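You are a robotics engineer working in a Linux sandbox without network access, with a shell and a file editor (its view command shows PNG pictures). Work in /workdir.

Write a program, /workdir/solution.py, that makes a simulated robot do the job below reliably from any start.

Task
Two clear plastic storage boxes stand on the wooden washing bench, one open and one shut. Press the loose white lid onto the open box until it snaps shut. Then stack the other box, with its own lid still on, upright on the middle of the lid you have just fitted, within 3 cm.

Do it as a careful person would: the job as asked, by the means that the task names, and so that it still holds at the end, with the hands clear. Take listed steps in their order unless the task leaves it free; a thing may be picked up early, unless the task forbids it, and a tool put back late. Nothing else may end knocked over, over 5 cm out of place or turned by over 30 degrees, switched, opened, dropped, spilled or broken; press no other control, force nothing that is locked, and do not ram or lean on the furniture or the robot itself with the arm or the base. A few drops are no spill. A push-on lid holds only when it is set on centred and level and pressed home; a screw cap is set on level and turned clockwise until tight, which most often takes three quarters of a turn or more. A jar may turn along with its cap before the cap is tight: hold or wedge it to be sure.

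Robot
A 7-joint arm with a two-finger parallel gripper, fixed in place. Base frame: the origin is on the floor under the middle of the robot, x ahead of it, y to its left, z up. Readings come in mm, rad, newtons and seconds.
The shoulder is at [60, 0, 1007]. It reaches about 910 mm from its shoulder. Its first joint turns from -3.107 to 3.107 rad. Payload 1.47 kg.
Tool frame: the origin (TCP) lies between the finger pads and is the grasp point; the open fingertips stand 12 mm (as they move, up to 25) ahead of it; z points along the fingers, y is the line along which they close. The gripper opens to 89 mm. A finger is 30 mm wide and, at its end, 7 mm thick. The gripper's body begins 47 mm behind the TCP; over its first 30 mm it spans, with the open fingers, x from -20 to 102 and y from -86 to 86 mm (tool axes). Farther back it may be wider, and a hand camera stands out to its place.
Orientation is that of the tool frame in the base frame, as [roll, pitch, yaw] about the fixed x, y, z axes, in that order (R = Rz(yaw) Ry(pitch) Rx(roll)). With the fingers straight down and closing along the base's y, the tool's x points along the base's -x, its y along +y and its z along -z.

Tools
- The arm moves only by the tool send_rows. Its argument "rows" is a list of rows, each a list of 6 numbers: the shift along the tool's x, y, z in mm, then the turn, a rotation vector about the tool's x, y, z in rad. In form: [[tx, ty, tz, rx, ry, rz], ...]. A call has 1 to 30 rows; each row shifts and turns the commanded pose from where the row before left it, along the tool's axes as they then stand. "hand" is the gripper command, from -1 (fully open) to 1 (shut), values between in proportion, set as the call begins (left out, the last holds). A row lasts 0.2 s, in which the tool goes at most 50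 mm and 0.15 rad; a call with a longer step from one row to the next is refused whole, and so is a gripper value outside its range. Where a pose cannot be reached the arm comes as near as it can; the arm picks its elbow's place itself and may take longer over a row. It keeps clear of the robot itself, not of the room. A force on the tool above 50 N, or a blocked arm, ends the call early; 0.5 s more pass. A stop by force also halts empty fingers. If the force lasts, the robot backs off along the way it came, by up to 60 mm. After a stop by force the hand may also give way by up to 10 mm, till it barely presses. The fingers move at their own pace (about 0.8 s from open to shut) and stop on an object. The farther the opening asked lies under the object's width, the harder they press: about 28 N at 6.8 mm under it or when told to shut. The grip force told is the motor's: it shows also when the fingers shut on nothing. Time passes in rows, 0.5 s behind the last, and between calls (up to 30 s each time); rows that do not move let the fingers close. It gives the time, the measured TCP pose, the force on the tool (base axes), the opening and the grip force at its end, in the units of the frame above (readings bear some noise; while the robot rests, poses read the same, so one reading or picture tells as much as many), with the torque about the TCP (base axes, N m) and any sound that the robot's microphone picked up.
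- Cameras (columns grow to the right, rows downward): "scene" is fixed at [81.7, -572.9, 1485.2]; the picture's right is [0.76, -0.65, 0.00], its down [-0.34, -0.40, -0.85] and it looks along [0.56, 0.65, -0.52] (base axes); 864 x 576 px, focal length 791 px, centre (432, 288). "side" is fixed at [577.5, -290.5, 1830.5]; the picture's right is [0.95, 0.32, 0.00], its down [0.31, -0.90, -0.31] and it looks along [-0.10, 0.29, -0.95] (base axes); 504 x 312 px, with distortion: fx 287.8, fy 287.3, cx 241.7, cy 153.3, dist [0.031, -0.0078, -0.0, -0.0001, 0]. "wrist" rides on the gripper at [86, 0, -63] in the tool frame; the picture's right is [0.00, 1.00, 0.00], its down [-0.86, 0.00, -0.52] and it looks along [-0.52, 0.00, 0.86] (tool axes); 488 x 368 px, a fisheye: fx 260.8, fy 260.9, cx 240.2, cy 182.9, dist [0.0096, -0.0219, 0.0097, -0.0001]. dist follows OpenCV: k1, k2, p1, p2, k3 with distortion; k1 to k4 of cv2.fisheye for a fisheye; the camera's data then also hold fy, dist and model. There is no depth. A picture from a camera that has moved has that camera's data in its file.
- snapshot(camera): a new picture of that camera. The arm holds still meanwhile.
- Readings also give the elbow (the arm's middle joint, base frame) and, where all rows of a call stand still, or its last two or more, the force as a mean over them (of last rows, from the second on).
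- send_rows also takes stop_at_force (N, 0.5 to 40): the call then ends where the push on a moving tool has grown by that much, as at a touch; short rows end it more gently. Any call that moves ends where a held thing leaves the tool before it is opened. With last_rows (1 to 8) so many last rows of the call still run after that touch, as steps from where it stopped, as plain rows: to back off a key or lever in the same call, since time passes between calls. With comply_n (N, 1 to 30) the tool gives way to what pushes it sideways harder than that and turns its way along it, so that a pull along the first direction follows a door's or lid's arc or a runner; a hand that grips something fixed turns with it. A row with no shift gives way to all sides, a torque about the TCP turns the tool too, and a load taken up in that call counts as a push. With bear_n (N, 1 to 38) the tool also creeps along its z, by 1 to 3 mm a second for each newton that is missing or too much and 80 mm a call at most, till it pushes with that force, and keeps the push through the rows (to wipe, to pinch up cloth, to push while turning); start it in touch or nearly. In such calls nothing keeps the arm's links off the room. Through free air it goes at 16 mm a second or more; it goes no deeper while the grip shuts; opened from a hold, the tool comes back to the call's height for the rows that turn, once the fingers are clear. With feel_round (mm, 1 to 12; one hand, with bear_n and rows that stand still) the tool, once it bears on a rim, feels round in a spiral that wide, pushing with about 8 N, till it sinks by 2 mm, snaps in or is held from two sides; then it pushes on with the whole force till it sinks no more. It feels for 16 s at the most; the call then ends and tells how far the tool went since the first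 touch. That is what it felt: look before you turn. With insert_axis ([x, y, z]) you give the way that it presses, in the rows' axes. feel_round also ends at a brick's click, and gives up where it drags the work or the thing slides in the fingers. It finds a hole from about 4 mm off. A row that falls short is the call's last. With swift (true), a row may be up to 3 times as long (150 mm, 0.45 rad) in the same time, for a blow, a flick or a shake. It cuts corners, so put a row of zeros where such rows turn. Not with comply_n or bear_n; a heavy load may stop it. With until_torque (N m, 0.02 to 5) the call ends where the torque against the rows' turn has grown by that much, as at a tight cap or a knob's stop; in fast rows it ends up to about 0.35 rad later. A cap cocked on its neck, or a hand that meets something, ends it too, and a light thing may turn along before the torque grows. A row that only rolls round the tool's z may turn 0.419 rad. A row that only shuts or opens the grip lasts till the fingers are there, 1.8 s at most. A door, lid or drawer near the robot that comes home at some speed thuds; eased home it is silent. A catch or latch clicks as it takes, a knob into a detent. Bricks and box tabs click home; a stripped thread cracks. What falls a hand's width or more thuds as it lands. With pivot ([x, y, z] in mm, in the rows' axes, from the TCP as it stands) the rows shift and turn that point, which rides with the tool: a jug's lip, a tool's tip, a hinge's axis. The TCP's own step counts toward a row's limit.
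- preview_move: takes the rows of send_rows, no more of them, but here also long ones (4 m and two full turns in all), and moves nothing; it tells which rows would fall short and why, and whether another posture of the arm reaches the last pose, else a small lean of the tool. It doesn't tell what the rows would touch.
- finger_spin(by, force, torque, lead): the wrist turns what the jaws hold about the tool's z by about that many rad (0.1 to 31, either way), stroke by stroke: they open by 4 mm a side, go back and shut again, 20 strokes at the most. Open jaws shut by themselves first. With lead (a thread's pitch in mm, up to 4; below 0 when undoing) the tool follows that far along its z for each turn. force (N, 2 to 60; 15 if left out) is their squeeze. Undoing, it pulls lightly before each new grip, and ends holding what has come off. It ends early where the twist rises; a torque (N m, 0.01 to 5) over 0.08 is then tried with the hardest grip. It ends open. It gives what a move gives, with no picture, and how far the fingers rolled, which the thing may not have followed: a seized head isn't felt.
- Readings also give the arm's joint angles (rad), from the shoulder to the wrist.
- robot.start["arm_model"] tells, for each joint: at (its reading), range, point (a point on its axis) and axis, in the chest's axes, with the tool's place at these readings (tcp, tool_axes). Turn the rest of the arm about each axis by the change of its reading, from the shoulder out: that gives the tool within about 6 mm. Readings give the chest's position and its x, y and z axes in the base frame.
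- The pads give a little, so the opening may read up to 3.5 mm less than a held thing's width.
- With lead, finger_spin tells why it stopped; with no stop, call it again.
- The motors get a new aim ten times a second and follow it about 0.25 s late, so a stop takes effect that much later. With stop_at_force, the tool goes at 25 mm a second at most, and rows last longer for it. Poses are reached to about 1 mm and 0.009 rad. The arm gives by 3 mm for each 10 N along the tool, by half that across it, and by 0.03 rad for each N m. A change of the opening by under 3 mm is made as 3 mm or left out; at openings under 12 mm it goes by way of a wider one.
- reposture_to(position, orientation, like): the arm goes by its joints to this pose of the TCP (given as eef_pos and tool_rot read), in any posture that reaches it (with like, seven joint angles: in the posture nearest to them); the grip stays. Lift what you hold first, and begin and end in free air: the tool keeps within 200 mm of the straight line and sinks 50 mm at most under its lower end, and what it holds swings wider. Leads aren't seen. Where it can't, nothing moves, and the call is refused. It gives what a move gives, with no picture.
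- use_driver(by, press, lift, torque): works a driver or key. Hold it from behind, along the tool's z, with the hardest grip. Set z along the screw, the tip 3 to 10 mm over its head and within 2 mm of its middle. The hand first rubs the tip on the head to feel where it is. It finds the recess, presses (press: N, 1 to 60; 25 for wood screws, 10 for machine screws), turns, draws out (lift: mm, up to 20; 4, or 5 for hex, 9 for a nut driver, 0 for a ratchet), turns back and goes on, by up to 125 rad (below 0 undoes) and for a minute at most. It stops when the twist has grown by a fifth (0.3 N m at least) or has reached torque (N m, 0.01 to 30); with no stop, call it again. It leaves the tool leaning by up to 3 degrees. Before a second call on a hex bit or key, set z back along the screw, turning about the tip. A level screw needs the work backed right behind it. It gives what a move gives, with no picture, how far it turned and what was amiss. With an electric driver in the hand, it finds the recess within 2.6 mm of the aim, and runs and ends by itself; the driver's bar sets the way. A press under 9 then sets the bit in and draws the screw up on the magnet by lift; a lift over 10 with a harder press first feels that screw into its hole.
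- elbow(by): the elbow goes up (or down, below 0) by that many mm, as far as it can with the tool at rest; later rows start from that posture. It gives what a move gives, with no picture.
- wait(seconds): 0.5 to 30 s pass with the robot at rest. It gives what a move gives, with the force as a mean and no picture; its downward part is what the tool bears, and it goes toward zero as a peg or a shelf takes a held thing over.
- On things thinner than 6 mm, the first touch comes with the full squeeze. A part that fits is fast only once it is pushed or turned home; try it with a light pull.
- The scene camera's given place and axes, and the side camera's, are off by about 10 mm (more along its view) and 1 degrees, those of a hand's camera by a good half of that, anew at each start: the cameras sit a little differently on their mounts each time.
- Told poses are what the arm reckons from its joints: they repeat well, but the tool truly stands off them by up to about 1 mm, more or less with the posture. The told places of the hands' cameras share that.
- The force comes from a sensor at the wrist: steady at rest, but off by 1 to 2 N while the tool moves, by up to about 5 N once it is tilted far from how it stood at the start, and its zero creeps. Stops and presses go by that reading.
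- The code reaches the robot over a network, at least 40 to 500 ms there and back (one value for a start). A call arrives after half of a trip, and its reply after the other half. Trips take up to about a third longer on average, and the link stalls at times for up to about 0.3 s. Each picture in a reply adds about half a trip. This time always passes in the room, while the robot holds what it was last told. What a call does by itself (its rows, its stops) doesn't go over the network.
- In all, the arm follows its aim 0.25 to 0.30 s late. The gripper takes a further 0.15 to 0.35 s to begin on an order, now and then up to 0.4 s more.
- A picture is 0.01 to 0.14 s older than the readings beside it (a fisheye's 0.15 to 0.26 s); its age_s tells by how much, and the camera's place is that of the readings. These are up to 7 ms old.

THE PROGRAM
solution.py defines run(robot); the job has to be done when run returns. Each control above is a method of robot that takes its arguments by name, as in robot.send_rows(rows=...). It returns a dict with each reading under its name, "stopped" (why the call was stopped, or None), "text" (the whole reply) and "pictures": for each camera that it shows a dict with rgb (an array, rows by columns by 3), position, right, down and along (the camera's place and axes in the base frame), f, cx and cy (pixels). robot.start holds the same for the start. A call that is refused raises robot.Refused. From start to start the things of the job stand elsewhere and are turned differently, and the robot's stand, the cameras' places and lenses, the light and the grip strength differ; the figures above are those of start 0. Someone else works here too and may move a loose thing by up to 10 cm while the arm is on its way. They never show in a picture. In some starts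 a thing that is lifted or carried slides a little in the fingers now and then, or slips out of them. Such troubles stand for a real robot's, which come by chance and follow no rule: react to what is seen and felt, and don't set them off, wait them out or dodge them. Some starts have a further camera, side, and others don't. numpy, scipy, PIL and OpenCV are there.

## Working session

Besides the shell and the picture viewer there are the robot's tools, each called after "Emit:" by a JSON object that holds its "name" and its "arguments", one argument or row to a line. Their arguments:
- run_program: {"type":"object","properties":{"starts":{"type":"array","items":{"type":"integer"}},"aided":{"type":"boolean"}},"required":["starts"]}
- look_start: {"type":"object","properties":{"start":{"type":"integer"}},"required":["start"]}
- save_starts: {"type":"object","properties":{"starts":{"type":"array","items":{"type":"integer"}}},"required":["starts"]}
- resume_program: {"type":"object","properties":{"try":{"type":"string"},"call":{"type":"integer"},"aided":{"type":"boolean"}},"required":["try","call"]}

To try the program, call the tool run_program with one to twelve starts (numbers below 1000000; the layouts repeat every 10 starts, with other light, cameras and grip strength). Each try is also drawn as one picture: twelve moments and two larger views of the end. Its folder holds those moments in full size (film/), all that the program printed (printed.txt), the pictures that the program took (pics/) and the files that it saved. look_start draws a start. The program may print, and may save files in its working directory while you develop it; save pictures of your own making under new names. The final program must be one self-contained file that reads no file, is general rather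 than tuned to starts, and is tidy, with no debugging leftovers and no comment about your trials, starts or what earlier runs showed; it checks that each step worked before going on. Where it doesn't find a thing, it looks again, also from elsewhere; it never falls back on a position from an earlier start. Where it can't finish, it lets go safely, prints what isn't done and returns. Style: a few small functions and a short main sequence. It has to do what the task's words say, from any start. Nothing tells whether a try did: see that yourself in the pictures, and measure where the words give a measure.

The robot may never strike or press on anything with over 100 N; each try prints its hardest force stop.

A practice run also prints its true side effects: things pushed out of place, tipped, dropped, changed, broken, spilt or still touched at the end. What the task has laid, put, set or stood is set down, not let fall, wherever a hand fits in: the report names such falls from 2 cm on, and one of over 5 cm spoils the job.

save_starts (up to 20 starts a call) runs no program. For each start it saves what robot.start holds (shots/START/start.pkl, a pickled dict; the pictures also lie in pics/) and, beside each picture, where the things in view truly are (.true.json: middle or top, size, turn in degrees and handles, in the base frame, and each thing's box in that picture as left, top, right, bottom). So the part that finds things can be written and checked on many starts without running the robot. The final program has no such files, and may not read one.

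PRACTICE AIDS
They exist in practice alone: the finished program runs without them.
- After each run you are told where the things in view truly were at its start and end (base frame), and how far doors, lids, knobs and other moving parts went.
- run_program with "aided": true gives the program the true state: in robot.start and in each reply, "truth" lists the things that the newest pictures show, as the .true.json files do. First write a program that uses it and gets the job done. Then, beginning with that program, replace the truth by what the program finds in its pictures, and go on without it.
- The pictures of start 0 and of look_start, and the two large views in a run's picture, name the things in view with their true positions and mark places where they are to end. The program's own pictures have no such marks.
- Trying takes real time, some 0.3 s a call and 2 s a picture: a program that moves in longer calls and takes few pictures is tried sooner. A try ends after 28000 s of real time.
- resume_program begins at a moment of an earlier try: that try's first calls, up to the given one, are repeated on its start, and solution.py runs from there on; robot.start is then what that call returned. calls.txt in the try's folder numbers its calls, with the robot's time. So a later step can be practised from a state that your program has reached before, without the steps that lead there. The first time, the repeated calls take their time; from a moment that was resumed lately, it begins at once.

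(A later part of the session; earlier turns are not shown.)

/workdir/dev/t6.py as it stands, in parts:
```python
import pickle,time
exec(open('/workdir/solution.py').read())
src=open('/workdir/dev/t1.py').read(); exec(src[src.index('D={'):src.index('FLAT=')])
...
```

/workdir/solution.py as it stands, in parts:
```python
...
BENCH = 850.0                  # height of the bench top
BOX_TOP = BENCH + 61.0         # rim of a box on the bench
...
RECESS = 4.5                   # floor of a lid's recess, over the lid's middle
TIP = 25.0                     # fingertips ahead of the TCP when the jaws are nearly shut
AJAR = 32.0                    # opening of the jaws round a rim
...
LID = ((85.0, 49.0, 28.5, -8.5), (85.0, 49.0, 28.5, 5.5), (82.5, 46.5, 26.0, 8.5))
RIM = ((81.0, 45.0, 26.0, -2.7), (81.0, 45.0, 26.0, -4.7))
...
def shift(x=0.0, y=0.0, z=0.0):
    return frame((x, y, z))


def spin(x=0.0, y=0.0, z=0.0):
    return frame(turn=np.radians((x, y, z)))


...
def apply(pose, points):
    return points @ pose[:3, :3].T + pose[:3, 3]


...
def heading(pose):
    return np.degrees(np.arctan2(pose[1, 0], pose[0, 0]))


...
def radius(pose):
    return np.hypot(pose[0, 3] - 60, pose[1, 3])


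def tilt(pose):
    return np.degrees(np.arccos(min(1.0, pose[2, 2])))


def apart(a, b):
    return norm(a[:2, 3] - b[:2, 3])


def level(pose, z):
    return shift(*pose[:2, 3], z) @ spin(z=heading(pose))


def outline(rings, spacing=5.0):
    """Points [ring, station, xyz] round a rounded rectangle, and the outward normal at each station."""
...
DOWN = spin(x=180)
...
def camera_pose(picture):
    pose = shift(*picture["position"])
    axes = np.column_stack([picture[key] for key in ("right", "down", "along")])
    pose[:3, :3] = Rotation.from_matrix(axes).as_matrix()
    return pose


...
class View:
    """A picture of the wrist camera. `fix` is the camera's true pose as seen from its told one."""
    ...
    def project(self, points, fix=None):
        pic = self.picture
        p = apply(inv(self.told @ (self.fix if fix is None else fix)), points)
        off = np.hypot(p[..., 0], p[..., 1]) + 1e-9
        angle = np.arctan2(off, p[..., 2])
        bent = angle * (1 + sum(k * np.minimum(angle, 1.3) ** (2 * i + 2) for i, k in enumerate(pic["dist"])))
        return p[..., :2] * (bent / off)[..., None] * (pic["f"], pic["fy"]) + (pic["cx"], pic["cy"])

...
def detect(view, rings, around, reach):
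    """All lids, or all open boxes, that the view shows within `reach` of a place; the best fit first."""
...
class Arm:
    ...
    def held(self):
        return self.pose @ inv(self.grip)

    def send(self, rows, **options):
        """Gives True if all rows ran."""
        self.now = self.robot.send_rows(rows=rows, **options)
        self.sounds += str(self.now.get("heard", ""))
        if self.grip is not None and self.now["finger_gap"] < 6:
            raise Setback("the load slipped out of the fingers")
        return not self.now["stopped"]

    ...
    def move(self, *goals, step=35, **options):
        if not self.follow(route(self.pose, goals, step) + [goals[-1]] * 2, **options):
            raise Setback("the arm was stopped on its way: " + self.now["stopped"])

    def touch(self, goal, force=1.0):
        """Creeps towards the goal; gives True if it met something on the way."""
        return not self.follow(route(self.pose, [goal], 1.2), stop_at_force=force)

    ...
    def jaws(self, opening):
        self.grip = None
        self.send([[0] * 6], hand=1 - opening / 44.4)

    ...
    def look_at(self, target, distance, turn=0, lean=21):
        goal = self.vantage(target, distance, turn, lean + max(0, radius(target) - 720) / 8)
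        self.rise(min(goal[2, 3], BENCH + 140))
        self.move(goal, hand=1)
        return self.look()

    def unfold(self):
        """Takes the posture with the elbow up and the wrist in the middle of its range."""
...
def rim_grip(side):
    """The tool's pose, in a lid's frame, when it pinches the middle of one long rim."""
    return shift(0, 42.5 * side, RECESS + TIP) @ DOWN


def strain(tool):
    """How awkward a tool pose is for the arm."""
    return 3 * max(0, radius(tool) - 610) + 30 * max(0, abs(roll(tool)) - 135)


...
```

Emit:
{"name": "run_program", "arguments": {
  "starts": [1,2,4,5],
  "aided": true
}}

```text
start 1: the program ran to its end; ended at 128 s after 63 calls; force stops 0; side effects: none; picture: runs/012_start1/film.png
truly, at the start (base frame, mm): food box middle [627.0, 160.0, 880.0], turned -137.0 degrees; food box middle [560.0, -302.0, 880.0], turned -90.0 degrees; lid middle [560.0, -30.0, 863.0], turned -90.0 degrees
truly, at the end (base frame, mm): food box middle [630.0, 156.0, 880.0], turned -138.0 degrees; food box middle [629.0, 157.0, 946.0], turned -139.0 degrees; lid middle [630.0, 156.0, 909.0], turned -138.0 degrees; lid middle [630.0, 156.0, 975.0], turned -139.0 degrees
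truly, parts that move: torch crank turns from 0 (shut) to 360 (open) degrees: 0 at the start, 0 to 0 on the way, 0 at the end; torch switch slides from 0 (shut) to 8 (open) mm: 0 at the start, 0 to 0 on the way, 0 at the end; soap flaker crank turns from 0 (shut) to 360 (open) degrees: 0 at the start, 0 to 0 on the way, 0 at the end; stain spray trigger turns from 0 (shut) to 18 (open) degrees: -0 at the start, -0 to -0 on the way, -0 at the end; peg jaw turns from 0 (shut) to 20 (open) degrees: -0 at the start, -0 to -0 on the way, -0 at the end; peg jaw turns from 0 (shut) to 20 (open) degrees: -0 at the start, -0 to -0 on the way, -0 at the end; peg jaw turns from 0 (shut) to 20 (open) degrees: -0 at the start, -0 to -0 on the way, -0 at the end; peg jaw turns from 0 (shut) to 20 (open) degrees: -0 at the start, -0 to -0 on the way, -0 at the end
Done: the lid has snapped shut and the other box stands on its middle.

start 2: the program ran to its end; ended at 612 s after 354 calls; force stops 0; side effects: none; picture: runs/012_start2/film.png
truly, at the start (base frame, mm): food box middle [617.0, 264.0, 880.0], turned 169.0 degrees; food box middle [664.0, -270.0, 880.0], turned -90.0 degrees; lid middle [610.0, -30.0, 863.0], turned -90.0 degrees
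truly, at the end (base frame, mm): food box middle [602.0, 256.0, 880.0], turned 170.0 degrees; food box middle [664.0, -270.0, 880.0], turned -90.0 degrees; lid middle [607.0, 315.0, 893.0], turned -9.0 degrees; lid middle [664.0, -270.0, 909.0], turned -90.0 degrees; torch crank middle [864.0, -305.0, 915.0], turned to 0.0 degrees (shut 0.0, open 360.0)
truly, parts that move: torch crank turns from 0 (shut) to 360 (open) degrees: 0 at the start, 0 to 0 on the way, 0 at the end; torch switch slides from 0 (shut) to 8 (open) mm: 0 at the start, 0 to 0 on the way, 0 at the end; soap flaker crank turns from 0 (shut) to 360 (open) degrees: 0 at the start, 0 to 0 on the way, 0 at the end; grater drum turns from 0 (shut) to 360 (open) degrees: 0 at the start, 0 to 0 on the way, 0 at the end; peg jaw turns from 0 (shut) to 20 (open) degrees: -0 at the start, -0 to -0 on the way, -0 at the end; peg jaw turns from 0 (shut) to 20 (open) degrees: -0 at the start, -0 to -0 on the way, -0 at the end; peg jaw turns from 0 (shut) to 20 (open) degrees: -0 at the start, -0 to -0 on the way, -0 at the end; peg jaw turns from 0 (shut) to 20 (open) degrees: -0 at the start, -0 to -0 on the way, -0 at the end
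close_box: the load slipped out of the fingers
close_box: the load slipped out of the fingers
close_box: it had to be drawn nearer first
close_box: a lid was not found
close_box: a lid was not found
close_box: a lid was not found
close_box: a lid was not found
close_box: a lid was not found
Not done: the lid is not snapped on, and the boxes are not stacked.

start 4: the program ran to its end; ended at 276 s after 139 calls; force stops 0; side effects: none; picture: runs/012_start4/film.png
truly, at the start (base frame, mm): food box middle [548.0, 319.0, 880.0], turned -64.0 degrees; food box middle [506.0, -270.0, 880.0], turned -90.0 degrees; lid middle [610.0, -30.0, 863.0], turned -90.0 degrees
truly, at the end (base frame, mm): food box middle [554.0, 324.0, 880.0], turned -63.0 degrees; food box middle [556.0, 324.0, 947.0], turned -61.0 degrees; lid middle [554.0, 324.0, 909.0], turned -63.0 degrees; lid middle [555.0, 324.0, 976.0], turned -61.0 degrees
truly, parts that move: torch crank turns from 0 (shut) to 360 (open) degrees: 0 at the start, 0 to 0 on the way, 0 at the end; torch switch slides from 0 (shut) to 8 (open) mm: 0 at the start, 0 to 0 on the way, 0 at the end; stain spray trigger turns from 0 (shut) to 18 (open) degrees: -0 at the start, -0 to -0 on the way, -0 at the end; peg jaw turns from 0 (shut) to 20 (open) degrees: -0 at the start, -0 to -0 on the way, -0 at the end; peg jaw turns from 0 (shut) to 20 (open) degrees: -0 at the start, -0 to -0 on the way, -0 at the end; peg jaw turns from 0 (shut) to 20 (open) degrees: -0 at the start, -0 to -0 on the way, -0 at the end; peg jaw turns from 0 (shut) to 20 (open) degrees: -0 at the start, -0 to -0 on the way, -0 at the end
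survey: the views of the shut box do not agree
survey: the open box was not found
Done: the lid has snapped shut and the other box stands on its middle.

start 5: the program ran to its end; ended at 122 s after 66 calls; force stops 0; side effects: none; picture: runs/012_start5/film.png
truly, at the start (base frame, mm): food box middle [563.0, 312.0, 880.0], turned -166.0 degrees; food box middle [560.0, -320.0, 880.0], turned -90.0 degrees; lid middle [560.0, -30.0, 863.0], turned -90.0 degrees; lid middle [560.0, -320.0, 909.0], turned -90.0 degrees
truly, at the end (base frame, mm): food box middle [563.0, 320.0, 880.0], turned -167.0 degrees; food box middle [565.0, 321.0, 946.0], turned 13.0 degrees; lid middle [563.0, 320.0, 909.0], turned 13.0 degrees; lid middle [564.0, 321.0, 975.0], turned 13.0 degrees; scrubbing brush middle [770.0, 420.0, 869.0], turned -70.0 degrees
truly, parts that move: torch crank turns from 0 (shut) to 360 (open) degrees: 0 at the start, 0 to 0 on the way, 0 at the end; torch switch slides from 0 (shut) to 8 (open) mm: 0 at the start, 0 to 0 on the way, 0 at the end; soap flaker crank turns from 0 (shut) to 360 (open) degrees: 0 at the start, 0 to 0 on the way, 0 at the end; stain spray trigger turns from 0 (shut) to 18 (open) degrees: -0 at the start, -0 to -0 on the way, -0 at the end; peg jaw turns from 0 (shut) to 20 (open) degrees: -0 at the start, -0 to -0 on the way, -0 at the end; peg jaw turns from 0 (shut) to 20 (open) degrees: -0 at the start, -0 to -0 on the way, -0 at the end; peg jaw turns from 0 (shut) to 20 (open) degrees: -0 at the start, -0 to -0 on the way, -0 at the end; peg jaw turns from 0 (shut) to 20 (open) degrees: -0 at the start, -0 to -0 on the way, -0 at the end
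Done: the lid has snapped shut and the other box stands on its middle.
```

```bash
cd /workdir && for s in 1 2 4 5; do echo == $s; cut -c1-190 runs/012_start$s/log.txt; done
```

```text
== 1
CAL [-2.9 -4.7  3.7] [-0.4  0.3  0.2] 0.9736070381231672
41s box [627.2 160.9 911.8  42.3   0. ] ('f', 627, 160, 880, -137, 0) ('l', 560, -30, 863, -90, 3)
44s found lid [560.5 -29.4 863.7  89.5   3.3] ('l', 560, -30, 863, -90, 3)
49s pick [560.4 -30.  863.3  89.7   3.9] 0.93 ('l', 560, -30, 863, -90, 3)
GRIP -0.7 12.1 27.8
60s peek [626.6 161.3 911.7  42.1   0. ] 1.0 [-0.2  0.7 -0.1] -0.16 ('f', 627, 160, 880, -137, 0) ('l', 644, 142, 939, -138, 1)
68s hooked  ('f', 629, 156, 880, -138, 0) ('l', 629, 156, 912, -138, 1)
75s seated? [630.4 157.  910.4  41.1   1.8] ('f', 629, 156, 880, -138, 0) ('l', 629, 156, 911, -138, 0)
PRESS -0.4 15 24 31 snap
98s found shut [ 560.3 -300.5  909.    89.4    0.3] ('f', 560, -302, 880, -90, 0) ('l', 560, -302, 909, -90, 0)
104s pick [ 560.  -300.9  908.9   89.7    1.2] 0.91 ('f', 560, -302, 880, -90, 0) ('l', 560, -302, 909, -90, 0)
GRIP -0.7 12.1 27.5
116s peek [630.8 156.8 909.6  41.2   0. ] 0.89 [-0.5  0.2  0.2] 0.09 ('f', 630, 156, 880, -138, 0) ('f', 649, 136, 959, -139, 2) ('l', 630, 156, 909, -138, 0) ('l', 650, 135, 988, -139, 2)
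SET 4.5
126s stacked? [631.2 156.8 975.   40.7   4.5] ('f', 630, 156, 880, -138, 0) ('f', 629, 157, 946, -139, 3) ('l', 630, 156, 909, -138, 0) ('l', 630, 156, 975, -139, 3)
== 2
CAL [-5.5 -0.4 -3.6] [-0.2  0.1  0.5] 0.9739884393063584
38s box [616.9 264.6 911.9 168.2   0. ] ('f', 617, 264, 880, 169, 0)
41s found lid [610.2 -30.1 863.6  89.5   3.5] ('l', 610, -30, 863, -90, 3)
46s pick [610.2 -30.3 863.5 -90.5   3.6] 0.91 ('l', 610, -30, 863, -90, 3)
GRIP -0.0 12.1 24.6
close_box: the load slipped out of the fingers
58s setback  ('f', 617, 264, 880, 169, 0) ('l', 621, 241, 921, -11, 16)
63s seated? [619.9 242.7 918.  168.1  14.4] ('f', 617, 264, 880, 169, 0) ('l', 621, 241, 921, -11, 16)
67s found lid [621.9 241.5 920.5 168.8  16.4] ('f', 617, 264, 880, 169, 0) ('l', 621, 241, 921, -11, 16)
71s pick [622.3 241.7 921.1 -10.7  16. ] 0.89 ('f', 617, 264, 880, 169, 0) ('l', 621, 241, 921, -11, 16)
GRIP 0.7 12.1 25.1
close_box: the load slipped out of the fingers
78s setback  ('f', 617, 264, 880, 169, 0) ('l', 632, 322, 892, -12, 49)
84s seated? [636.7 322.4 885.5 167.3  47. ] ('f', 617, 264, 880, 169, 0) ('l', 631, 322, 892, -12, 49)
88s found lid [631.3 323.1 892.8 167.3  49. ] ('f', 617, 264, 880, 169, 0) ('l', 631, 322, 892, -12, 49)
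close_box: it had to be drawn nearer first
102s setback  ('f', 602, 256, 880, 170, 0) ('l', 607, 315, 893, -9, 50)
108s seated? [607.1 315.9 892.7 170.8  49.7] ('f', 602, 256, 880, 170, 0) ('l', 607, 315, 893, -9, 50)
close_box: a lid was not found
190s setback  ('f', 664, -270, 880, -90, 0) ('l', 664, -270, 909, -90, 0)
251s seated? [607.4 315.6 892.6 170.9  49.7] ('f', 602, 256, 880, 170, 0) ('l', 607, 315, 893, -9, 50)
close_box: a lid was not found
335s setback  ('f', 664, -270, 880, -90, 0) ('l', 664, -270, 909, -90, 0)
close_box: a lid was not found
426s setback  ('f', 664, -270, 880, -90, 0) ('l', 664, -270, 909, -90, 0)
close_box: a lid was not found
518s setback  ('f', 664, -270, 880, -90, 0) ('l', 664, -270, 909, -90, 0)
close_box: a lid was not found
607s setback  ('f', 664, -270, 880, -90, 0) ('l', 664, -270, 909, -90, 0)
== 4
CAL [  9.4   0.9 -24. ] [-2.5 -1.5 -0.3] 0.2824207492795389
survey: the views of the shut box do not agree
45s setback  ('l', 610, -30, 863, -90, 3)
CAL [ 5.8 -7.7  2.5] [-0.2 -0.2  0.6] 0.9707602339181286
survey: the open box was not found
135s setback  ('f', 506, -270, 880, -90, 0) ('l', 506, -270, 909, -90, 0)
CAL [ 5.8 -7.4  2.6] [-0.1 -0.2  0.4] 0.9583333333333334
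180s box [548.8 319.  911.5 116.8   0. ] ('f', 548, 319, 880, -64, 0)
184s found lid [611.1 -29.9 863.9  90.3   3.2] ('l', 610, -30, 863, -90, 3)
189s pick [611.  -30.4 863.8  90.5   3.7] 0.89 ('l', 610, -30, 863, -90, 3)
GRIP 0.2 12.0 27.8
201s peek [548.4 319.6 911.5 116.9   0. ] 1.0 [0.7 0.1 0. ] 0.14 ('f', 548, 319, 880, -64, 0) ('l', 570, 332, 940, -63, 1)
209s hooked  ('f', 553, 323, 880, -63, 0) ('l', 554, 323, 911, -63, 1)
218s seated? [555.  323.1 910.2 117.4   1.3] ('f', 553, 323, 880, -63, 0) ('l', 554, 323, 911, -63, 0)
PRESS -0.7 15 24 31 snap
242s found shut [ 507.  -270.5  909.2   90.6    1.1] ('f', 506, -270, 880, -90, 0) ('l', 506, -270, 909, -90, 0)
248s pick [ 506.9 -270.1  909.5   90.5    1.3] 0.89 ('f', 506, -270, 880, -90, 0) ('l', 506, -270, 909, -90, 0)
GRIP -0.5 12.0 27.7
262s peek [555.9 323.5 909.3 118.3   0. ] 0.92 [-0.5  0.1 -0.1] 1.05 ('f', 554, 324, 880, -63, 0) ('f', 581, 337, 959, -63, 2) ('l', 554, 324, 909, -63, 0) ('l', 582, 337, 988, -63, 2)
SET 5.9
274s stacked? [555.9 324.  975.6 119.6   2.6] ('f', 554, 324, 880, -63, 0) ('f', 556, 324, 947, -61, 3) ('l', 554, 324, 909, -63, 0) ('l', 555, 324, 976, -61, 3)
== 5
CAL [ 0.4 -1.4 -6. ] [-0.7  0.4  0.4] 0.9736070381231672
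40s box [564.2 311.6 911.6  13.2   0. ] ('f', 563, 312, 880, -166, 0)
43s found lid [560.7 -30.2 863.5  89.4   2.8] ('l', 560, -30, 863, -90, 3)
48s pick [560.9 -30.9 863.7 -90.4   3.7] 0.89 ('l', 560, -30, 863, -90, 3)
GRIP 0.2 12.0 28.3
61s peek [564.5 312.2 911.5  13.3   0. ] 1.0 [ 0.5  0.6 -0.1] 0.09 ('f', 563, 312, 880, -166, 0) ('l', 557, 338, 942, 14, 1)
68s hooked  ('f', 563, 319, 880, -167, 0) ('l', 563, 319, 914, 13, 3)
75s seated? [564.5 319.7 909.9  12.7   0.9] ('f', 563, 320, 880, -167, 0) ('l', 563, 320, 911, 13, 0)
PRESS -0.6 15 24 snap
95s found shut [ 560.3 -320.   908.9   89.4    0.6] ('f', 560, -320, 880, -90, 0) ('l', 560, -320, 909, -90, 0)
98s pick [ 560.2 -320.4  909.3  -90.5    0.7] 0.94 ('f', 560, -320, 880, -90, 0) ('l', 560, -320, 909, -90, 0)
GRIP -0.4 12.0 27.6
112s peek [565.1 320.4 909.6  12.9   0. ] 0.9 [0.2 0.4 0.2] 0.24 ('f', 564, 320, 880, -167, 0) ('f', 556, 349, 958, 13, 1) ('l', 564, 320, 909, 13, 0) ('l', 556, 349, 988, 13, 1)
SET 4.7
121s stacked? [566.  320.5 974.9  12.8   1.5] ('f', 563, 320, 880, -167, 0) ('f', 565, 321, 946, 13, 2) ('l', 563, 320, 909, 13, 0) ('l', 564, 321, 975, 13, 2)
```

View /workdir/runs/012_start2/film.png

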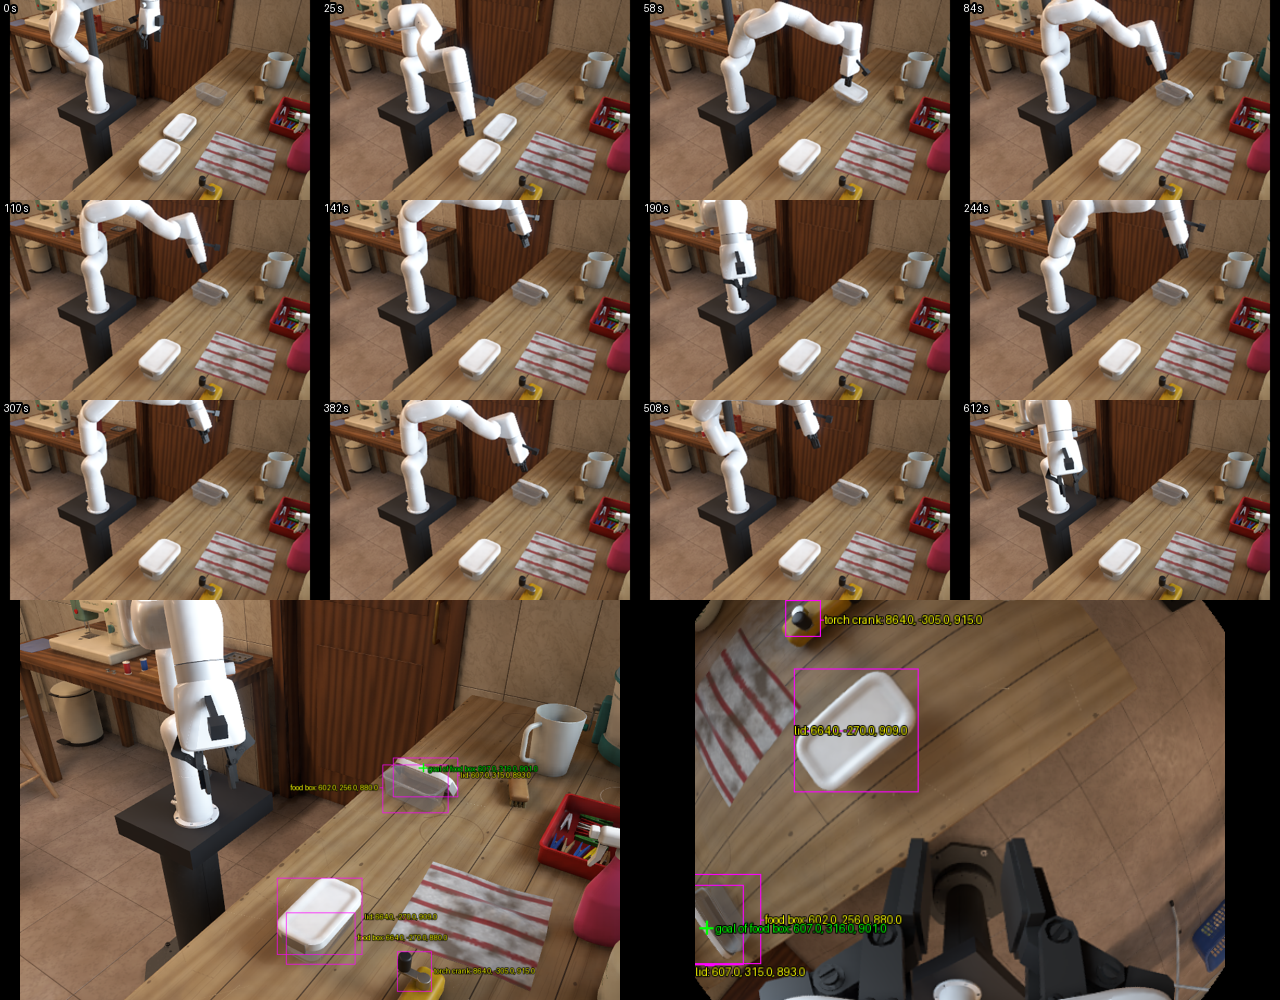

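```bash
cd /workdir && cp solution.py dev/main.py && cat > dev/expA.py <<'EOF'

def T(arm, name, near):
    t = min((t for t in arm.now["truth"] if t["name"] == name), key=lambda t: apart(shift(*t["centre"]), near))
    return shift(*t["centre"]) @ spin(z=t["yaw"]), t["tilt"]

def run(robot):
    arm = Arm(robot)
    arm.unfold()
    arm.look_at(shift(620, 100, BENCH), 420)
    arm.send([[0]*6]); robot.snapshot(camera="scene"); arm.send([[0]*6])
    lid, _ = T(arm, "lid", shift(580, 0, 0))
    box, _ = T(arm, "food box", shift(600, 280, 0))
    # deep pinch on the open box's wall
    g = min((level(box, BOX_TOP) @ spin(z=a) @ shift(0, 42 * s, -8) @ DOWN for a in (0, 180) for s in (1, -1)), key=lambda p: strain(p) + radius(p))
    if radius(g) < 660:
        arm.move(shift(z=70) @ g, hand=0.3); arm.move(g); arm.jaws(0)
        rel0 = inv(box) @ arm.pose
        out = []
        for k in range(12):
            arm.move(shift(-40 * (k % 2), 0, 15) @ g, shift(30, 40, 15) @ g, shift(-30 * (k % 2), 0, 15) @ g, step=20)
            b, tl = T(arm, "food box", box)
            out.append(f"{(inv(rel0) @ inv(b) @ arm.pose)[:3, 3].round().astype(int).tolist()}t{tl}g{arm.now['finger_gap']:.0f}".replace(" ", ""))
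            if arm.now["finger_gap"] < 2: break
        print("BOX", *out)
        arm.touch(shift(z=-2) @ g); arm.jaws(30); arm.move(shift(z=90) @ arm.pose)
    out = []
    for k in range(7):
        lid, tl = T(arm, "lid", lid)
        lid = level(lid, 863.3); lid = lid @ spin(z=180 * (lid[1, 0] < 0)) @ spin(y=-3.3)
        side = 1
        g = lid @ rim_grip(side)
        arm.move(shift(z=30) @ g, hand=1 - AJAR / 44.4); arm.move(shift(z=8) @ g); arm.touch(shift(z=-4) @ g); arm.jaws(0)
        arm.grip = rim_grip(side); t0 = arm.now["t"]
        home = level(shift(580, -30) @ spin(z=90), 863) @ spin(y=-3.3) @ arm.grip
        try:
            arm.move(shift(z=15) @ arm.pose, shift(0, -60, 15) @ home, shift(0, 60, 15) @ home, shift(0, -60, 15) @ home, shift(0, 60, 15) @ home, shift(0, 0, 15) @ home, step=25)
            l, tl = T(arm, "lid", lid)
            out.append(f"ok{arm.now['t']-t0:.1f}:{(l[:3,3]-arm.held[:3,3]).round().astype(int).tolist()}t{tl}".replace(" ", ""))
            arm.touch(shift(z=-3) @ home)
        except Setback:
            out.append(f"LOST{arm.now['t']-t0:.1f}")
        arm.jaws(AJAR); arm.move(shift(z=30) @ arm.pose)
    print("LID", arm.now["grip_force"], *out)
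EOF
cat dev/main.py dev/expA.py > solution.py
```

```text
(no output)
```

Emit:
{"name": "run_program", "arguments": {
  "starts": [0,2,6,8,9],
  "aided": true
}}

```text
start 0: the program crashed; ended at 14 s after 8 calls; force stops 1, the hardest at 64 N; side effects: food box was pushed out of place; food box is still touched; picture: runs/013_start0/film.png
truly, at the start (base frame, mm): food box middle [588.0, 264.0, 880.0], turned -111.0 degrees; food box middle [649.0, -270.0, 880.0], turned -90.0 degrees; lid middle [610.0, -30.0, 863.0], turned -90.0 degrees; lid middle [649.0, -270.0, 909.0], turned -90.0 degrees
truly, at the end (base frame, mm): food box middle [591.0, 321.0, 897.0], turned -81.0 degrees; food box middle [649.0, -270.0, 880.0], turned -90.0 degrees; lid middle [610.0, -30.0, 863.0], turned -90.0 degrees; scrubbing brush middle [820.0, 420.0, 869.0], turned -70.0 degrees; clothes peg middle [966.0, 246.0, 859.0], turned -91.0 degrees; peg jaw middle [967.0, 353.0, 859.0], turned to -0.0 degrees (shut 0.0, open 20.0); water pitcher middle [836.0, 590.0, 935.0], turned -125.0 degrees; peg jaw middle [980.0, 239.0, 859.0], turned to -0.0 degrees (shut 0.0, open 20.0); clothes peg middle [990.0, 240.0, 859.0], turned -92.0 degrees
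truly, parts that move: torch crank turns from 0 (shut) to 360 (open) degrees: 0 at the start, 0 to 0 on the way, 0 at the end; torch switch slides from 0 (shut) to 8 (open) mm: 0 at the start, 0 to 0 on the way, 0 at the end; peg jaw turns from 0 (shut) to 20 (open) degrees: -0 at the start, -0 to -0 on the way, -0 at the end; peg jaw turns from 0 (shut) to 20 (open) degrees: -0 at the start, -0 to -0 on the way, -0 at the end; peg jaw turns from 0 (shut) to 20 (open) degrees: -0 at the start, -0 to -0 on the way, -0 at the end
Traceback (most recent call last):
  File "solution.py", line 764, in run
    arm.move(shift(z=70) @ g, hand=0.3); arm.move(g); arm.jaws(0)
                                         ~~~~~~~~^^^
  File "solution.py", line 348, in move
    raise Setback("the arm was stopped on its way: " + self.now["stopped"])
<run_path>.Setback: the arm was stopped on its way: stopped in row 5: the force on the tool passed its limit at 64 N (the readings are from after the stop); the commanded pose is now the measured one

start 2: the program ran to its end; ended at 150 s after 74 calls; force stops 0; side effects: none; picture: runs/013_start2/film.png
truly, at the start (base frame, mm): food box middle [617.0, 264.0, 880.0], turned 169.0 degrees; food box middle [664.0, -270.0, 880.0], turned -90.0 degrees; lid middle [610.0, -30.0, 863.0], turned -90.0 degrees
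truly, at the end (base frame, mm): food box middle [612.0, 260.0, 880.0], turned 169.0 degrees; food box middle [664.0, -270.0, 880.0], turned -90.0 degrees; lid middle [582.0, -79.0, 863.0], turned -91.0 degrees; lid middle [664.0, -270.0, 909.0], turned -90.0 degrees; linen napkin middle [890.0, -70.0, 851.0], its own corners [[751.0, 46.0, 851.0], [775.0, -209.0, 851.0], [1028.0, -183.0, 851.0], [1003.0, 67.0, 851.0]], 98% lying open; torch crank middle [864.0, -305.0, 915.0], turned to 0.0 degrees (shut 0.0, open 360.0)
truly, parts that move: torch crank turns from 0 (shut) to 360 (open) degrees: 0 at the start, 0 to 0 on the way, 0 at the end; peg jaw turns from 0 (shut) to 20 (open) degrees: -0 at the start, -0 to -0 on the way, -0 at the end; peg jaw turns from 0 (shut) to 20 (open) degrees: -0 at the start, -0 to -0 on the way, -0 at the end; peg jaw turns from 0 (shut) to 20 (open) degrees: -0 at the start, -0 to -0 on the way, -0 at the end; peg jaw turns from 0 (shut) to 20 (open) degrees: -0 at the start, -0 to -0 on the way, -0 at the end; torch switch slides from 0 (shut) to 8 (open) mm: 0 at the start, 0 to 0 on the way, 0 at the end
BOX [0,-1,0]t7g7 [0,0,1]t6g7 [0,0,1]t6g7 [0,0,1]t6g7 [0,0,1]t6g7 [0,-1,1]t6g7 [0,-1,1]t6g7 [0,-1,0]t6g7 [0,0,1]t6g7 [0,-1,8]t6g7 [1,0,8]t6g7 [0,0,8]t6g7
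LID 0.1 LOST1.4 ok5.4:[0,1,0]t3 LOST1.6 LOST2.2 LOST2.4 LOST3.2 LOST3.6

start 6: the program ran to its end; ended at 176 s after 77 calls; force stops 0; side effects: none; picture: runs/013_start6/film.png
truly, at the start (base frame, mm): food box middle [609.0, 324.0, 880.0], turned 149.0 degrees; food box middle [580.0, -270.0, 880.0], turned -90.0 degrees; lid middle [610.0, -30.0, 863.0], turned -90.0 degrees
truly, at the end (base frame, mm): food box middle [554.0, 255.0, 880.0], turned 149.0 degrees; food box middle [580.0, -270.0, 880.0], turned -90.0 degrees; lid middle [580.0, -30.0, 863.0], turned -90.0 degrees; lid middle [580.0, -270.0, 909.0], turned -90.0 degrees; linen napkin middle [890.0, -70.0, 851.0], its own corners [[751.0, 46.0, 851.0], [775.0, -208.0, 851.0], [1028.0, -183.0, 851.0], [1003.0, 67.0, 851.0]], 98% lying open; torch crank middle [780.0, -305.0, 915.0], turned to 0.0 degrees (shut 0.0, open 360.0); dynamo torch middle [800.0, -332.0, 875.0], turned -90.0 degrees; torch switch middle [800.0, -361.0, 898.0], slid to 0.0 (shut 0.0, open 8.0)
truly, parts that move: torch crank turns from 0 (shut) to 360 (open) degrees: 0 at the start, 0 to 0 on the way, 0 at the end; torch switch slides from 0 (shut) to 8 (open) mm: 0 at the start, 0 to 0 on the way, 0 at the end; peg jaw turns from 0 (shut) to 20 (open) degrees: -0 at the start, -0 to -0 on the way, -0 at the end; peg jaw turns from 0 (shut) to 20 (open) degrees: -0 at the start, -0 to -0 on the way, -0 at the end; peg jaw turns from 0 (shut) to 20 (open) degrees: -0 at the start, -0 to -0 on the way, -0 at the end; peg jaw turns from 0 (shut) to 20 (open) degrees: -0 at the start, -0 to -0 on the way, -0 at the end; peg jaw turns from 0 (shut) to 20 (open) degrees: -0 at the start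, -0 to -0 on the way, -0 at the end
BOX [3,80,-1]t7g7 [3,80,2]t7g7 [3,80,2]t7g7 [3,80,2]t7g7 [4,80,3]t7g7 [3,81,3]t7g7 [3,80,2]t7g7 [4,81,2]t7g7 [4,80,2]t7g7 [4,81,2]t7g7 [4,81,2]t7g7 [3,81,2]t7g7
LID 0.2 LOST3.4 ok5.5:[0,1,1]t3 LOST5.0 ok5.8:[1,-1,0]t3 LOST4.9 ok5.9:[1,0,-1]t4 ok5.5:[1,0,1]t3

start 8: the program ran to its end; ended at 195 s after 80 calls; force stops 0; side effects: none; picture: runs/013_start8/film.png
truly, at the start (base frame, mm): food box middle [590.0, 115.0, 880.0], turned -48.0 degrees; food box middle [583.0, -320.0, 880.0], turned -90.0 degrees; lid middle [610.0, -80.0, 863.0], turned -90.0 degrees; lid middle [583.0, -320.0, 909.0], turned -90.0 degrees
truly, at the end (base frame, mm): food box middle [563.0, 175.0, 880.0], turned -38.0 degrees; food box middle [583.0, -320.0, 880.0], turned -90.0 degrees; lid middle [580.0, -29.0, 863.0], turned -90.0 degrees; lid middle [583.0, -320.0, 909.0], turned -90.0 degrees; linen napkin middle [890.0, -120.0, 851.0], its own corners [[751.0, -4.0, 851.0], [775.0, -259.0, 851.0], [1028.0, -233.0, 851.0], [1003.0, 17.0, 851.0]], 98% lying open; torch crank middle [783.0, -355.0, 915.0], turned to 0.0 degrees (shut 0.0, open 360.0); dynamo torch middle [803.0, -383.0, 875.0], turned -90.0 degrees
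truly, parts that move: torch crank turns from 0 (shut) to 360 (open) degrees: 0 at the start, 0 to 0 on the way, 0 at the end; peg jaw turns from 0 (shut) to 20 (open) degrees: -0 at the start, -0 to -0 on the way, -0 at the end; peg jaw turns from 0 (shut) to 20 (open) degrees: -0 at the start, -0 to -0 on the way, -0 at the end; peg jaw turns from 0 (shut) to 20 (open) degrees: -0 at the start, -0 to -0 on the way, -0 at the end; torch switch slides from 0 (shut) to 8 (open) mm: 0 at the start, 0 to 0 on the way, 0 at the end
BOX [-1,-2,0]t8g7 [-1,-1,0]t6g7 [0,-1,1]t6g7 [0,-2,0]t6g7 [-1,-1,1]t6g7 [-1,-1,0]t6g7 [0,-1,1]t6g7 [0,-1,1]t6g7 [0,-1,1]t6g7 [-1,-1,1]t6g7 [0,0,1]t6g7 [-1,-1,1]t6g7
LID 0.1 ok5.4:[0,0,1]t4 ok5.6:[1,1,0]t4 ok5.5:[0,-1,0]t4 ok5.5:[0,-1,0]t3 ok5.6:[0,-1,-1]t3 ok5.7:[0,1,0]t4 ok5.6:[0,0,-1]t4

start 9: the program ran to its end; ended at 212 s after 80 calls; force stops 0; side effects: none; picture: runs/013_start9/film.png
truly, at the start (base frame, mm): food box middle [556.0, 290.0, 880.0], turned 8.0 degrees; food box middle [527.0, -220.0, 880.0], turned -90.0 degrees; lid middle [610.0, 20.0, 863.0], turned -90.0 degrees; lid middle [527.0, -220.0, 909.0], turned -90.0 degrees
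truly, at the end (base frame, mm): food box middle [541.0, 287.0, 880.0], turned 8.0 degrees; food box middle [522.0, -228.0, 880.0], turned -89.0 degrees; lid middle [580.0, -29.0, 863.0], turned -90.0 degrees; lid middle [522.0, -228.0, 909.0], turned -89.0 degrees; torch crank middle [727.0, -255.0, 915.0], turned to 0.0 degrees (shut 0.0, open 360.0); dynamo torch middle [747.0, -283.0, 875.0], turned -90.0 degrees; torch switch middle [747.0, -311.0, 898.0], slid to 0.0 (shut 0.0, open 8.0); linen napkin middle [890.0, -20.0, 851.0], its own corners [[751.0, 96.0, 851.0], [775.0, -159.0, 851.0], [1028.0, -133.0, 851.0], [1003.0, 117.0, 851.0]], 98% lying open
truly, parts that move: torch crank turns from 0 (shut) to 360 (open) degrees: 0 at the start, 0 to 0 on the way, 0 at the end; torch switch slides from 0 (shut) to 8 (open) mm: 0 at the start, 0 to 0 on the way, 0 at the end; soap flaker crank turns from 0 (shut) to 360 (open) degrees: 0 at the start, 0 to 0 on the way, 0 at the end; peg jaw turns from 0 (shut) to 20 (open) degrees: -0 at the start, -0 to -0 on the way, -0 at the end
BOX [0,-1,0]t7g7 [-1,-1,1]t6g7 [-1,0,1]t6g7 [-1,-1,1]t6g7 [0,0,1]t6g7 [0,0,1]t7g7 [-1,0,1]t6g7 [0,0,1]t6g7 [-1,0,1]t6g7 [0,0,1]t6g7 [-1,0,1]t6g7 [-1,0,1]t6g7
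LID 0.0 ok6.2:[1,0,0]t3 ok5.8:[0,1,0]t3 ok5.8:[0,-1,0]t3 ok5.8:[1,0,0]t3 ok5.8:[0,-1,-1]t3 ok5.8:[0,0,-1]t4 ok5.8:[1,0,0]t4
```

```bash
cd /workdir && cat > dev/expB.py <<'EOF'

def T(arm, name, near):
    t = min((t for t in arm.now["truth"] if t["name"] == name), key=lambda t: apart(shift(*t["centre"]), near))
    return shift(*t["centre"]) @ spin(z=t["yaw"]), t["tilt"]

def run(robot):
    arm = Arm(robot)
    arm.unfold()
    arm.look_at(shift(620, -50, BENCH), 420)
    arm.send([[0]*6]); robot.snapshot(camera="scene"); arm.send([[0]*6])
    lid, _ = T(arm, "lid", shift(580, 0, 0))
    V = {"slow": (rim_grip(1), 0, 6), "light": (rim_grip(1), 9, 25),
         "end": (shift(-78.5, 0, RECESS + TIP) @ spin(z=-90) @ DOWN, 0, 25),
         "tilt": (shift(0, 42.5, RECESS) @ spin(x=-20) @ shift(z=TIP) @ DOWN, 0, 25),
         "corner": (shift(-56.5, 20.5, 0) @ spin(z=45) @ shift(0, 21.5, RECESS + TIP) @ spin(z=180) @ DOWN, 0, 25)}
    for name, (grip, opening, step) in V.items():
        out = []
        for k in range(6):
            lid, tl = T(arm, "lid", lid)
            lid = level(lid, 863.3); lid = lid @ spin(z=180 * (lid[1, 0] < 0)) @ spin(y=-3.3)
            g = lid @ grip
            arm.move(shift(z=30) @ g, hand=1 - (AJAR if name != "corner" else 26) / 44.4); arm.touch(shift(z=10) @ g); arm.touch(shift(z=-4) @ g); arm.jaws(opening)
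            gap, gf = arm.now["finger_gap"], arm.now["grip_force"]
            arm.grip = grip; t0 = arm.now["t"]
            home = level(shift(590, -30) @ spin(z=90), 863) @ spin(y=-3.3) @ arm.grip
            w = 50 if step > 10 else 12
            try:
                arm.move(shift(z=15) @ arm.pose, shift(0, -w, 15) @ home, shift(0, w, 15) @ home, shift(0, -w, 15) @ home, shift(0, w, 15) @ home, shift(0, 0, 15) @ home, step=step)
                l, tl = T(arm, "lid", lid)
                out.append(f"ok{arm.now['t']-t0:.1f}:{(l[:3,3]-arm.held[:3,3]).round().astype(int).tolist()}t{tl}".replace(" ", ""))
                arm.touch(shift(z=-3) @ home)
            except Setback:
                out.append(f"LOST{arm.now['t']-t0:.1f}")
            arm.jaws(AJAR); arm.move(shift(z=30) @ arm.pose)
        print(name, gap, gf, *out)
EOF
cat dev/main.py dev/expB.py > solution.py
```

```text
(no output)
```

Emit:
{"name": "run_program", "arguments": {
  "starts": [2,0],
  "aided": true
}}

```text
start 2: the program ran to its end; ended at 554 s after 227 calls; force stops 0; side effects: none; picture: runs/014_start2/film.png
truly, at the start (base frame, mm): food box middle [617.0, 264.0, 880.0], turned 169.0 degrees; food box middle [664.0, -270.0, 880.0], turned -90.0 degrees; lid middle [610.0, -30.0, 863.0], turned -90.0 degrees
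truly, at the end (base frame, mm): food box middle [617.0, 264.0, 880.0], turned 169.0 degrees; food box middle [664.0, -270.0, 880.0], turned -90.0 degrees; lid middle [573.0, -43.0, 863.0], turned -91.0 degrees; lid middle [664.0, -270.0, 909.0], turned -90.0 degrees; linen napkin middle [890.0, -70.0, 851.0], its own corners [[751.0, 46.0, 851.0], [775.0, -209.0, 851.0], [1028.0, -183.0, 851.0], [1003.0, 67.0, 851.0]], 98% lying open; torch crank middle [864.0, -305.0, 915.0], turned to 0.0 degrees (shut 0.0, open 360.0); dynamo torch middle [884.0, -333.0, 875.0], turned -90.0 degrees
truly, parts that move: torch crank turns from 0 (shut) to 360 (open) degrees: 0 at the start, 0 to 0 on the way, 0 at the end; torch switch slides from 0 (shut) to 8 (open) mm: 0 at the start, 0 to 0 on the way, 0 at the end
slow 12.1 25.1 LOST1.6 LOST2.1 ok5.7:[0,1,0]t3 ok5.7:[0,1,0]t4 ok5.7:[1,0,0]t3 ok5.6:[0,1,-1]t3
light 12.1 18.8 LOST1.4 LOST2.8 LOST4.7 ok5.7:[0,-1,0]t3 ok5.5:[1,0,0]t3 ok5.2:[0,0,-1]t3
end 12.1 25.1 LOST4.6 LOST1.9 LOST5.4 ok5.5:[0,1,0]t3 LOST1.7 LOST2.5
tilt 13.3 25.0 LOST1.4 ok5.4:[0,1,6]t6 LOST2.8 LOST5.1 LOST2.0 ok5.5:[-1,-1,6]t7
corner 0.0 20.5 LOST4.7 ok4.6:[-5,-5,-1]t3 LOST4.6 LOST4.8 LOST4.7 LOST4.7

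start 0: the program ran to its end; ended at 551 s after 230 calls; force stops 0; side effects: none; picture: runs/014_start0/film.png
truly, at the start (base frame, mm): food box middle [588.0, 264.0, 880.0], turned -111.0 degrees; food box middle [649.0, -270.0, 880.0], turned -90.0 degrees; lid middle [610.0, -30.0, 863.0], turned -90.0 degrees; lid middle [649.0, -270.0, 909.0], turned -90.0 degrees
truly, at the end (base frame, mm): food box middle [588.0, 264.0, 880.0], turned -111.0 degrees; food box middle [649.0, -270.0, 880.0], turned -90.0 degrees; lid middle [572.0, 0.0, 863.0], turned -90.0 degrees; lid middle [649.0, -270.0, 909.0], turned -90.0 degrees; linen napkin middle [890.0, -70.0, 851.0], its own corners [[751.0, 46.0, 851.0], [775.0, -209.0, 851.0], [1028.0, -183.0, 851.0], [1003.0, 67.0, 851.0]], 98% lying open; torch crank middle [849.0, -305.0, 915.0], turned to 0.0 degrees (shut 0.0, open 360.0); dynamo torch middle [869.0, -333.0, 875.0], turned -90.0 degrees; torch switch middle [869.0, -361.0, 898.0], slid to 0.0 (shut 0.0, open 8.0)
truly, parts that move: torch crank turns from 0 (shut) to 360 (open) degrees: 0 at the start, 0 to 0 on the way, 0 at the end; torch switch slides from 0 (shut) to 8 (open) mm: 0 at the start, 0 to 0 on the way, 0 at the end
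slow 12.0 27.3 ok6.1:[0,-1,-1]t3 LOST1.7 ok5.9:[0,1,-1]t3 ok5.9:[0,0,-1]t4 ok5.7:[0,1,0]t4 ok5.7:[1,1,-1]t4
light 12.0 16.3 LOST3.3 ok5.7:[0,0,-2]t5 ok5.5:[0,-1,-14]t3 LOST1.5 LOST2.9 LOST3.2
end 12.0 27.7 ok5.7:[-1,0,-4]t1 LOST1.7 ok5.3:[-1,1,-1]t3 LOST3.0 LOST3.7 LOST2.0
tilt 13.6 27.9 LOST1.6 ok5.2:[-1,-1,7]t9 LOST1.5 ok5.3:[-1,-1,9]t11 ok5.3:[-1,-1,5]t5 LOST5.2
corner 0.0 22.7 ok4.9:[-5,-5,-7]t1 LOST1.7 ok4.4:[-6,-4,-1]t4 LOST2.6 LOST1.0 LOST0.8
```

```bash
cd /workdir && cp dev/main.py solution.py && cat > dev/vw.py <<'EOF'
import pickle,glob,sys,os
os.chdir('/tmp')
exec(open('/workdir/solution.py').read())
os.chdir('/workdir')
def load(run,t0=0,t1=1e9):
    out=[]
    for f in sorted(glob.glob(f'/workdir/runs/{run}/v*.pkl')):
        e=pickle.load(open(f,'rb'))
        if t0<=e['t']<=t1:
            e['view']=View(e['pic'],e['pose'],e['gap'],e['fix']); out.append(e)
    return out
def aim(e,z):
    C=camera_pose(e['pic'])@e['fix']; d=C[:3,:3]@np.array([0,-0.174,0.985]); return shift(*(C[:3,3]+d*(z-C[2,3])/d[2]))
def draw(e,items,text=''):
    v=e['view']; im=v.picture['rgb'][...,::-1].copy(); im[v.free==0]//=2
    for rg,P,col in items:
        for p in v.project(apply(P,outline(rg)[0][-1 if rg is LID else 0])): cv2.circle(im,tuple(int(a) for a in np.clip(p+.5,-999,999)),1,col,-1)
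    cv2.putText(im,f"{e['t']:.0f} {text}",(4,16),0,.55,(0,255,255),2)
    return im
def sheet(ims,cols=3,out='/workdir/dev/o.png'):
    ims=list(ims)
    while len(ims)%cols: ims.append(ims[0]*0)
    cv2.imwrite(out,np.vstack([np.hstack(ims[k:k+cols]) for k in range(0,len(ims),cols)]))
EOF
cat > dev/t8.py <<'EOF'
exec(open('/workdir/dev/vw.py').read())
E=load('012_start4',0,45); ims=[]
for e in E:
    L=detect(e['view'],LID,aim(e,890),200)
    print(round(e['t']),[np.r_[P[:3,3],heading(P),tilt(P)] for P in L])
    ims.append(draw(e,[(LID,P,(0,255,0)) for P in L]))
for e in load('012_start4',75,105)[:12-len(ims)]:
    L=detect(e['view'],RIM,aim(e,911),200)
    print(round(e['t']),[np.r_[P[:3,3],heading(P),tilt(P)] for P in L])
    ims.append(draw(e,[(RIM,P,(255,0,0)) for P in L]))
sheet(ims,4)
EOF
python3 dev/t8.py
```

```text
6 []
9 [array([605.2, -25.3, 866.5,  91.2,   3.4])]
13 []
16 [array([607.2, -28.9, 869.7,  90.5,   4. ])]
20 []
25 [array([604.9, -24.3, 867.3,  90.8,   2.9])]
28 [array([605. , -24.8, 867.4,  90.8,   2.7])]
33 [array([612.8, -23.5, 870.7,  90.6,   2.9])]
38 [array([603.6, -24.2, 865.1,  90.6,   2.8])]
45 [array([602.6, -32.2, 868.1,  90.9,   3.9])]
78 []
81 []
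```

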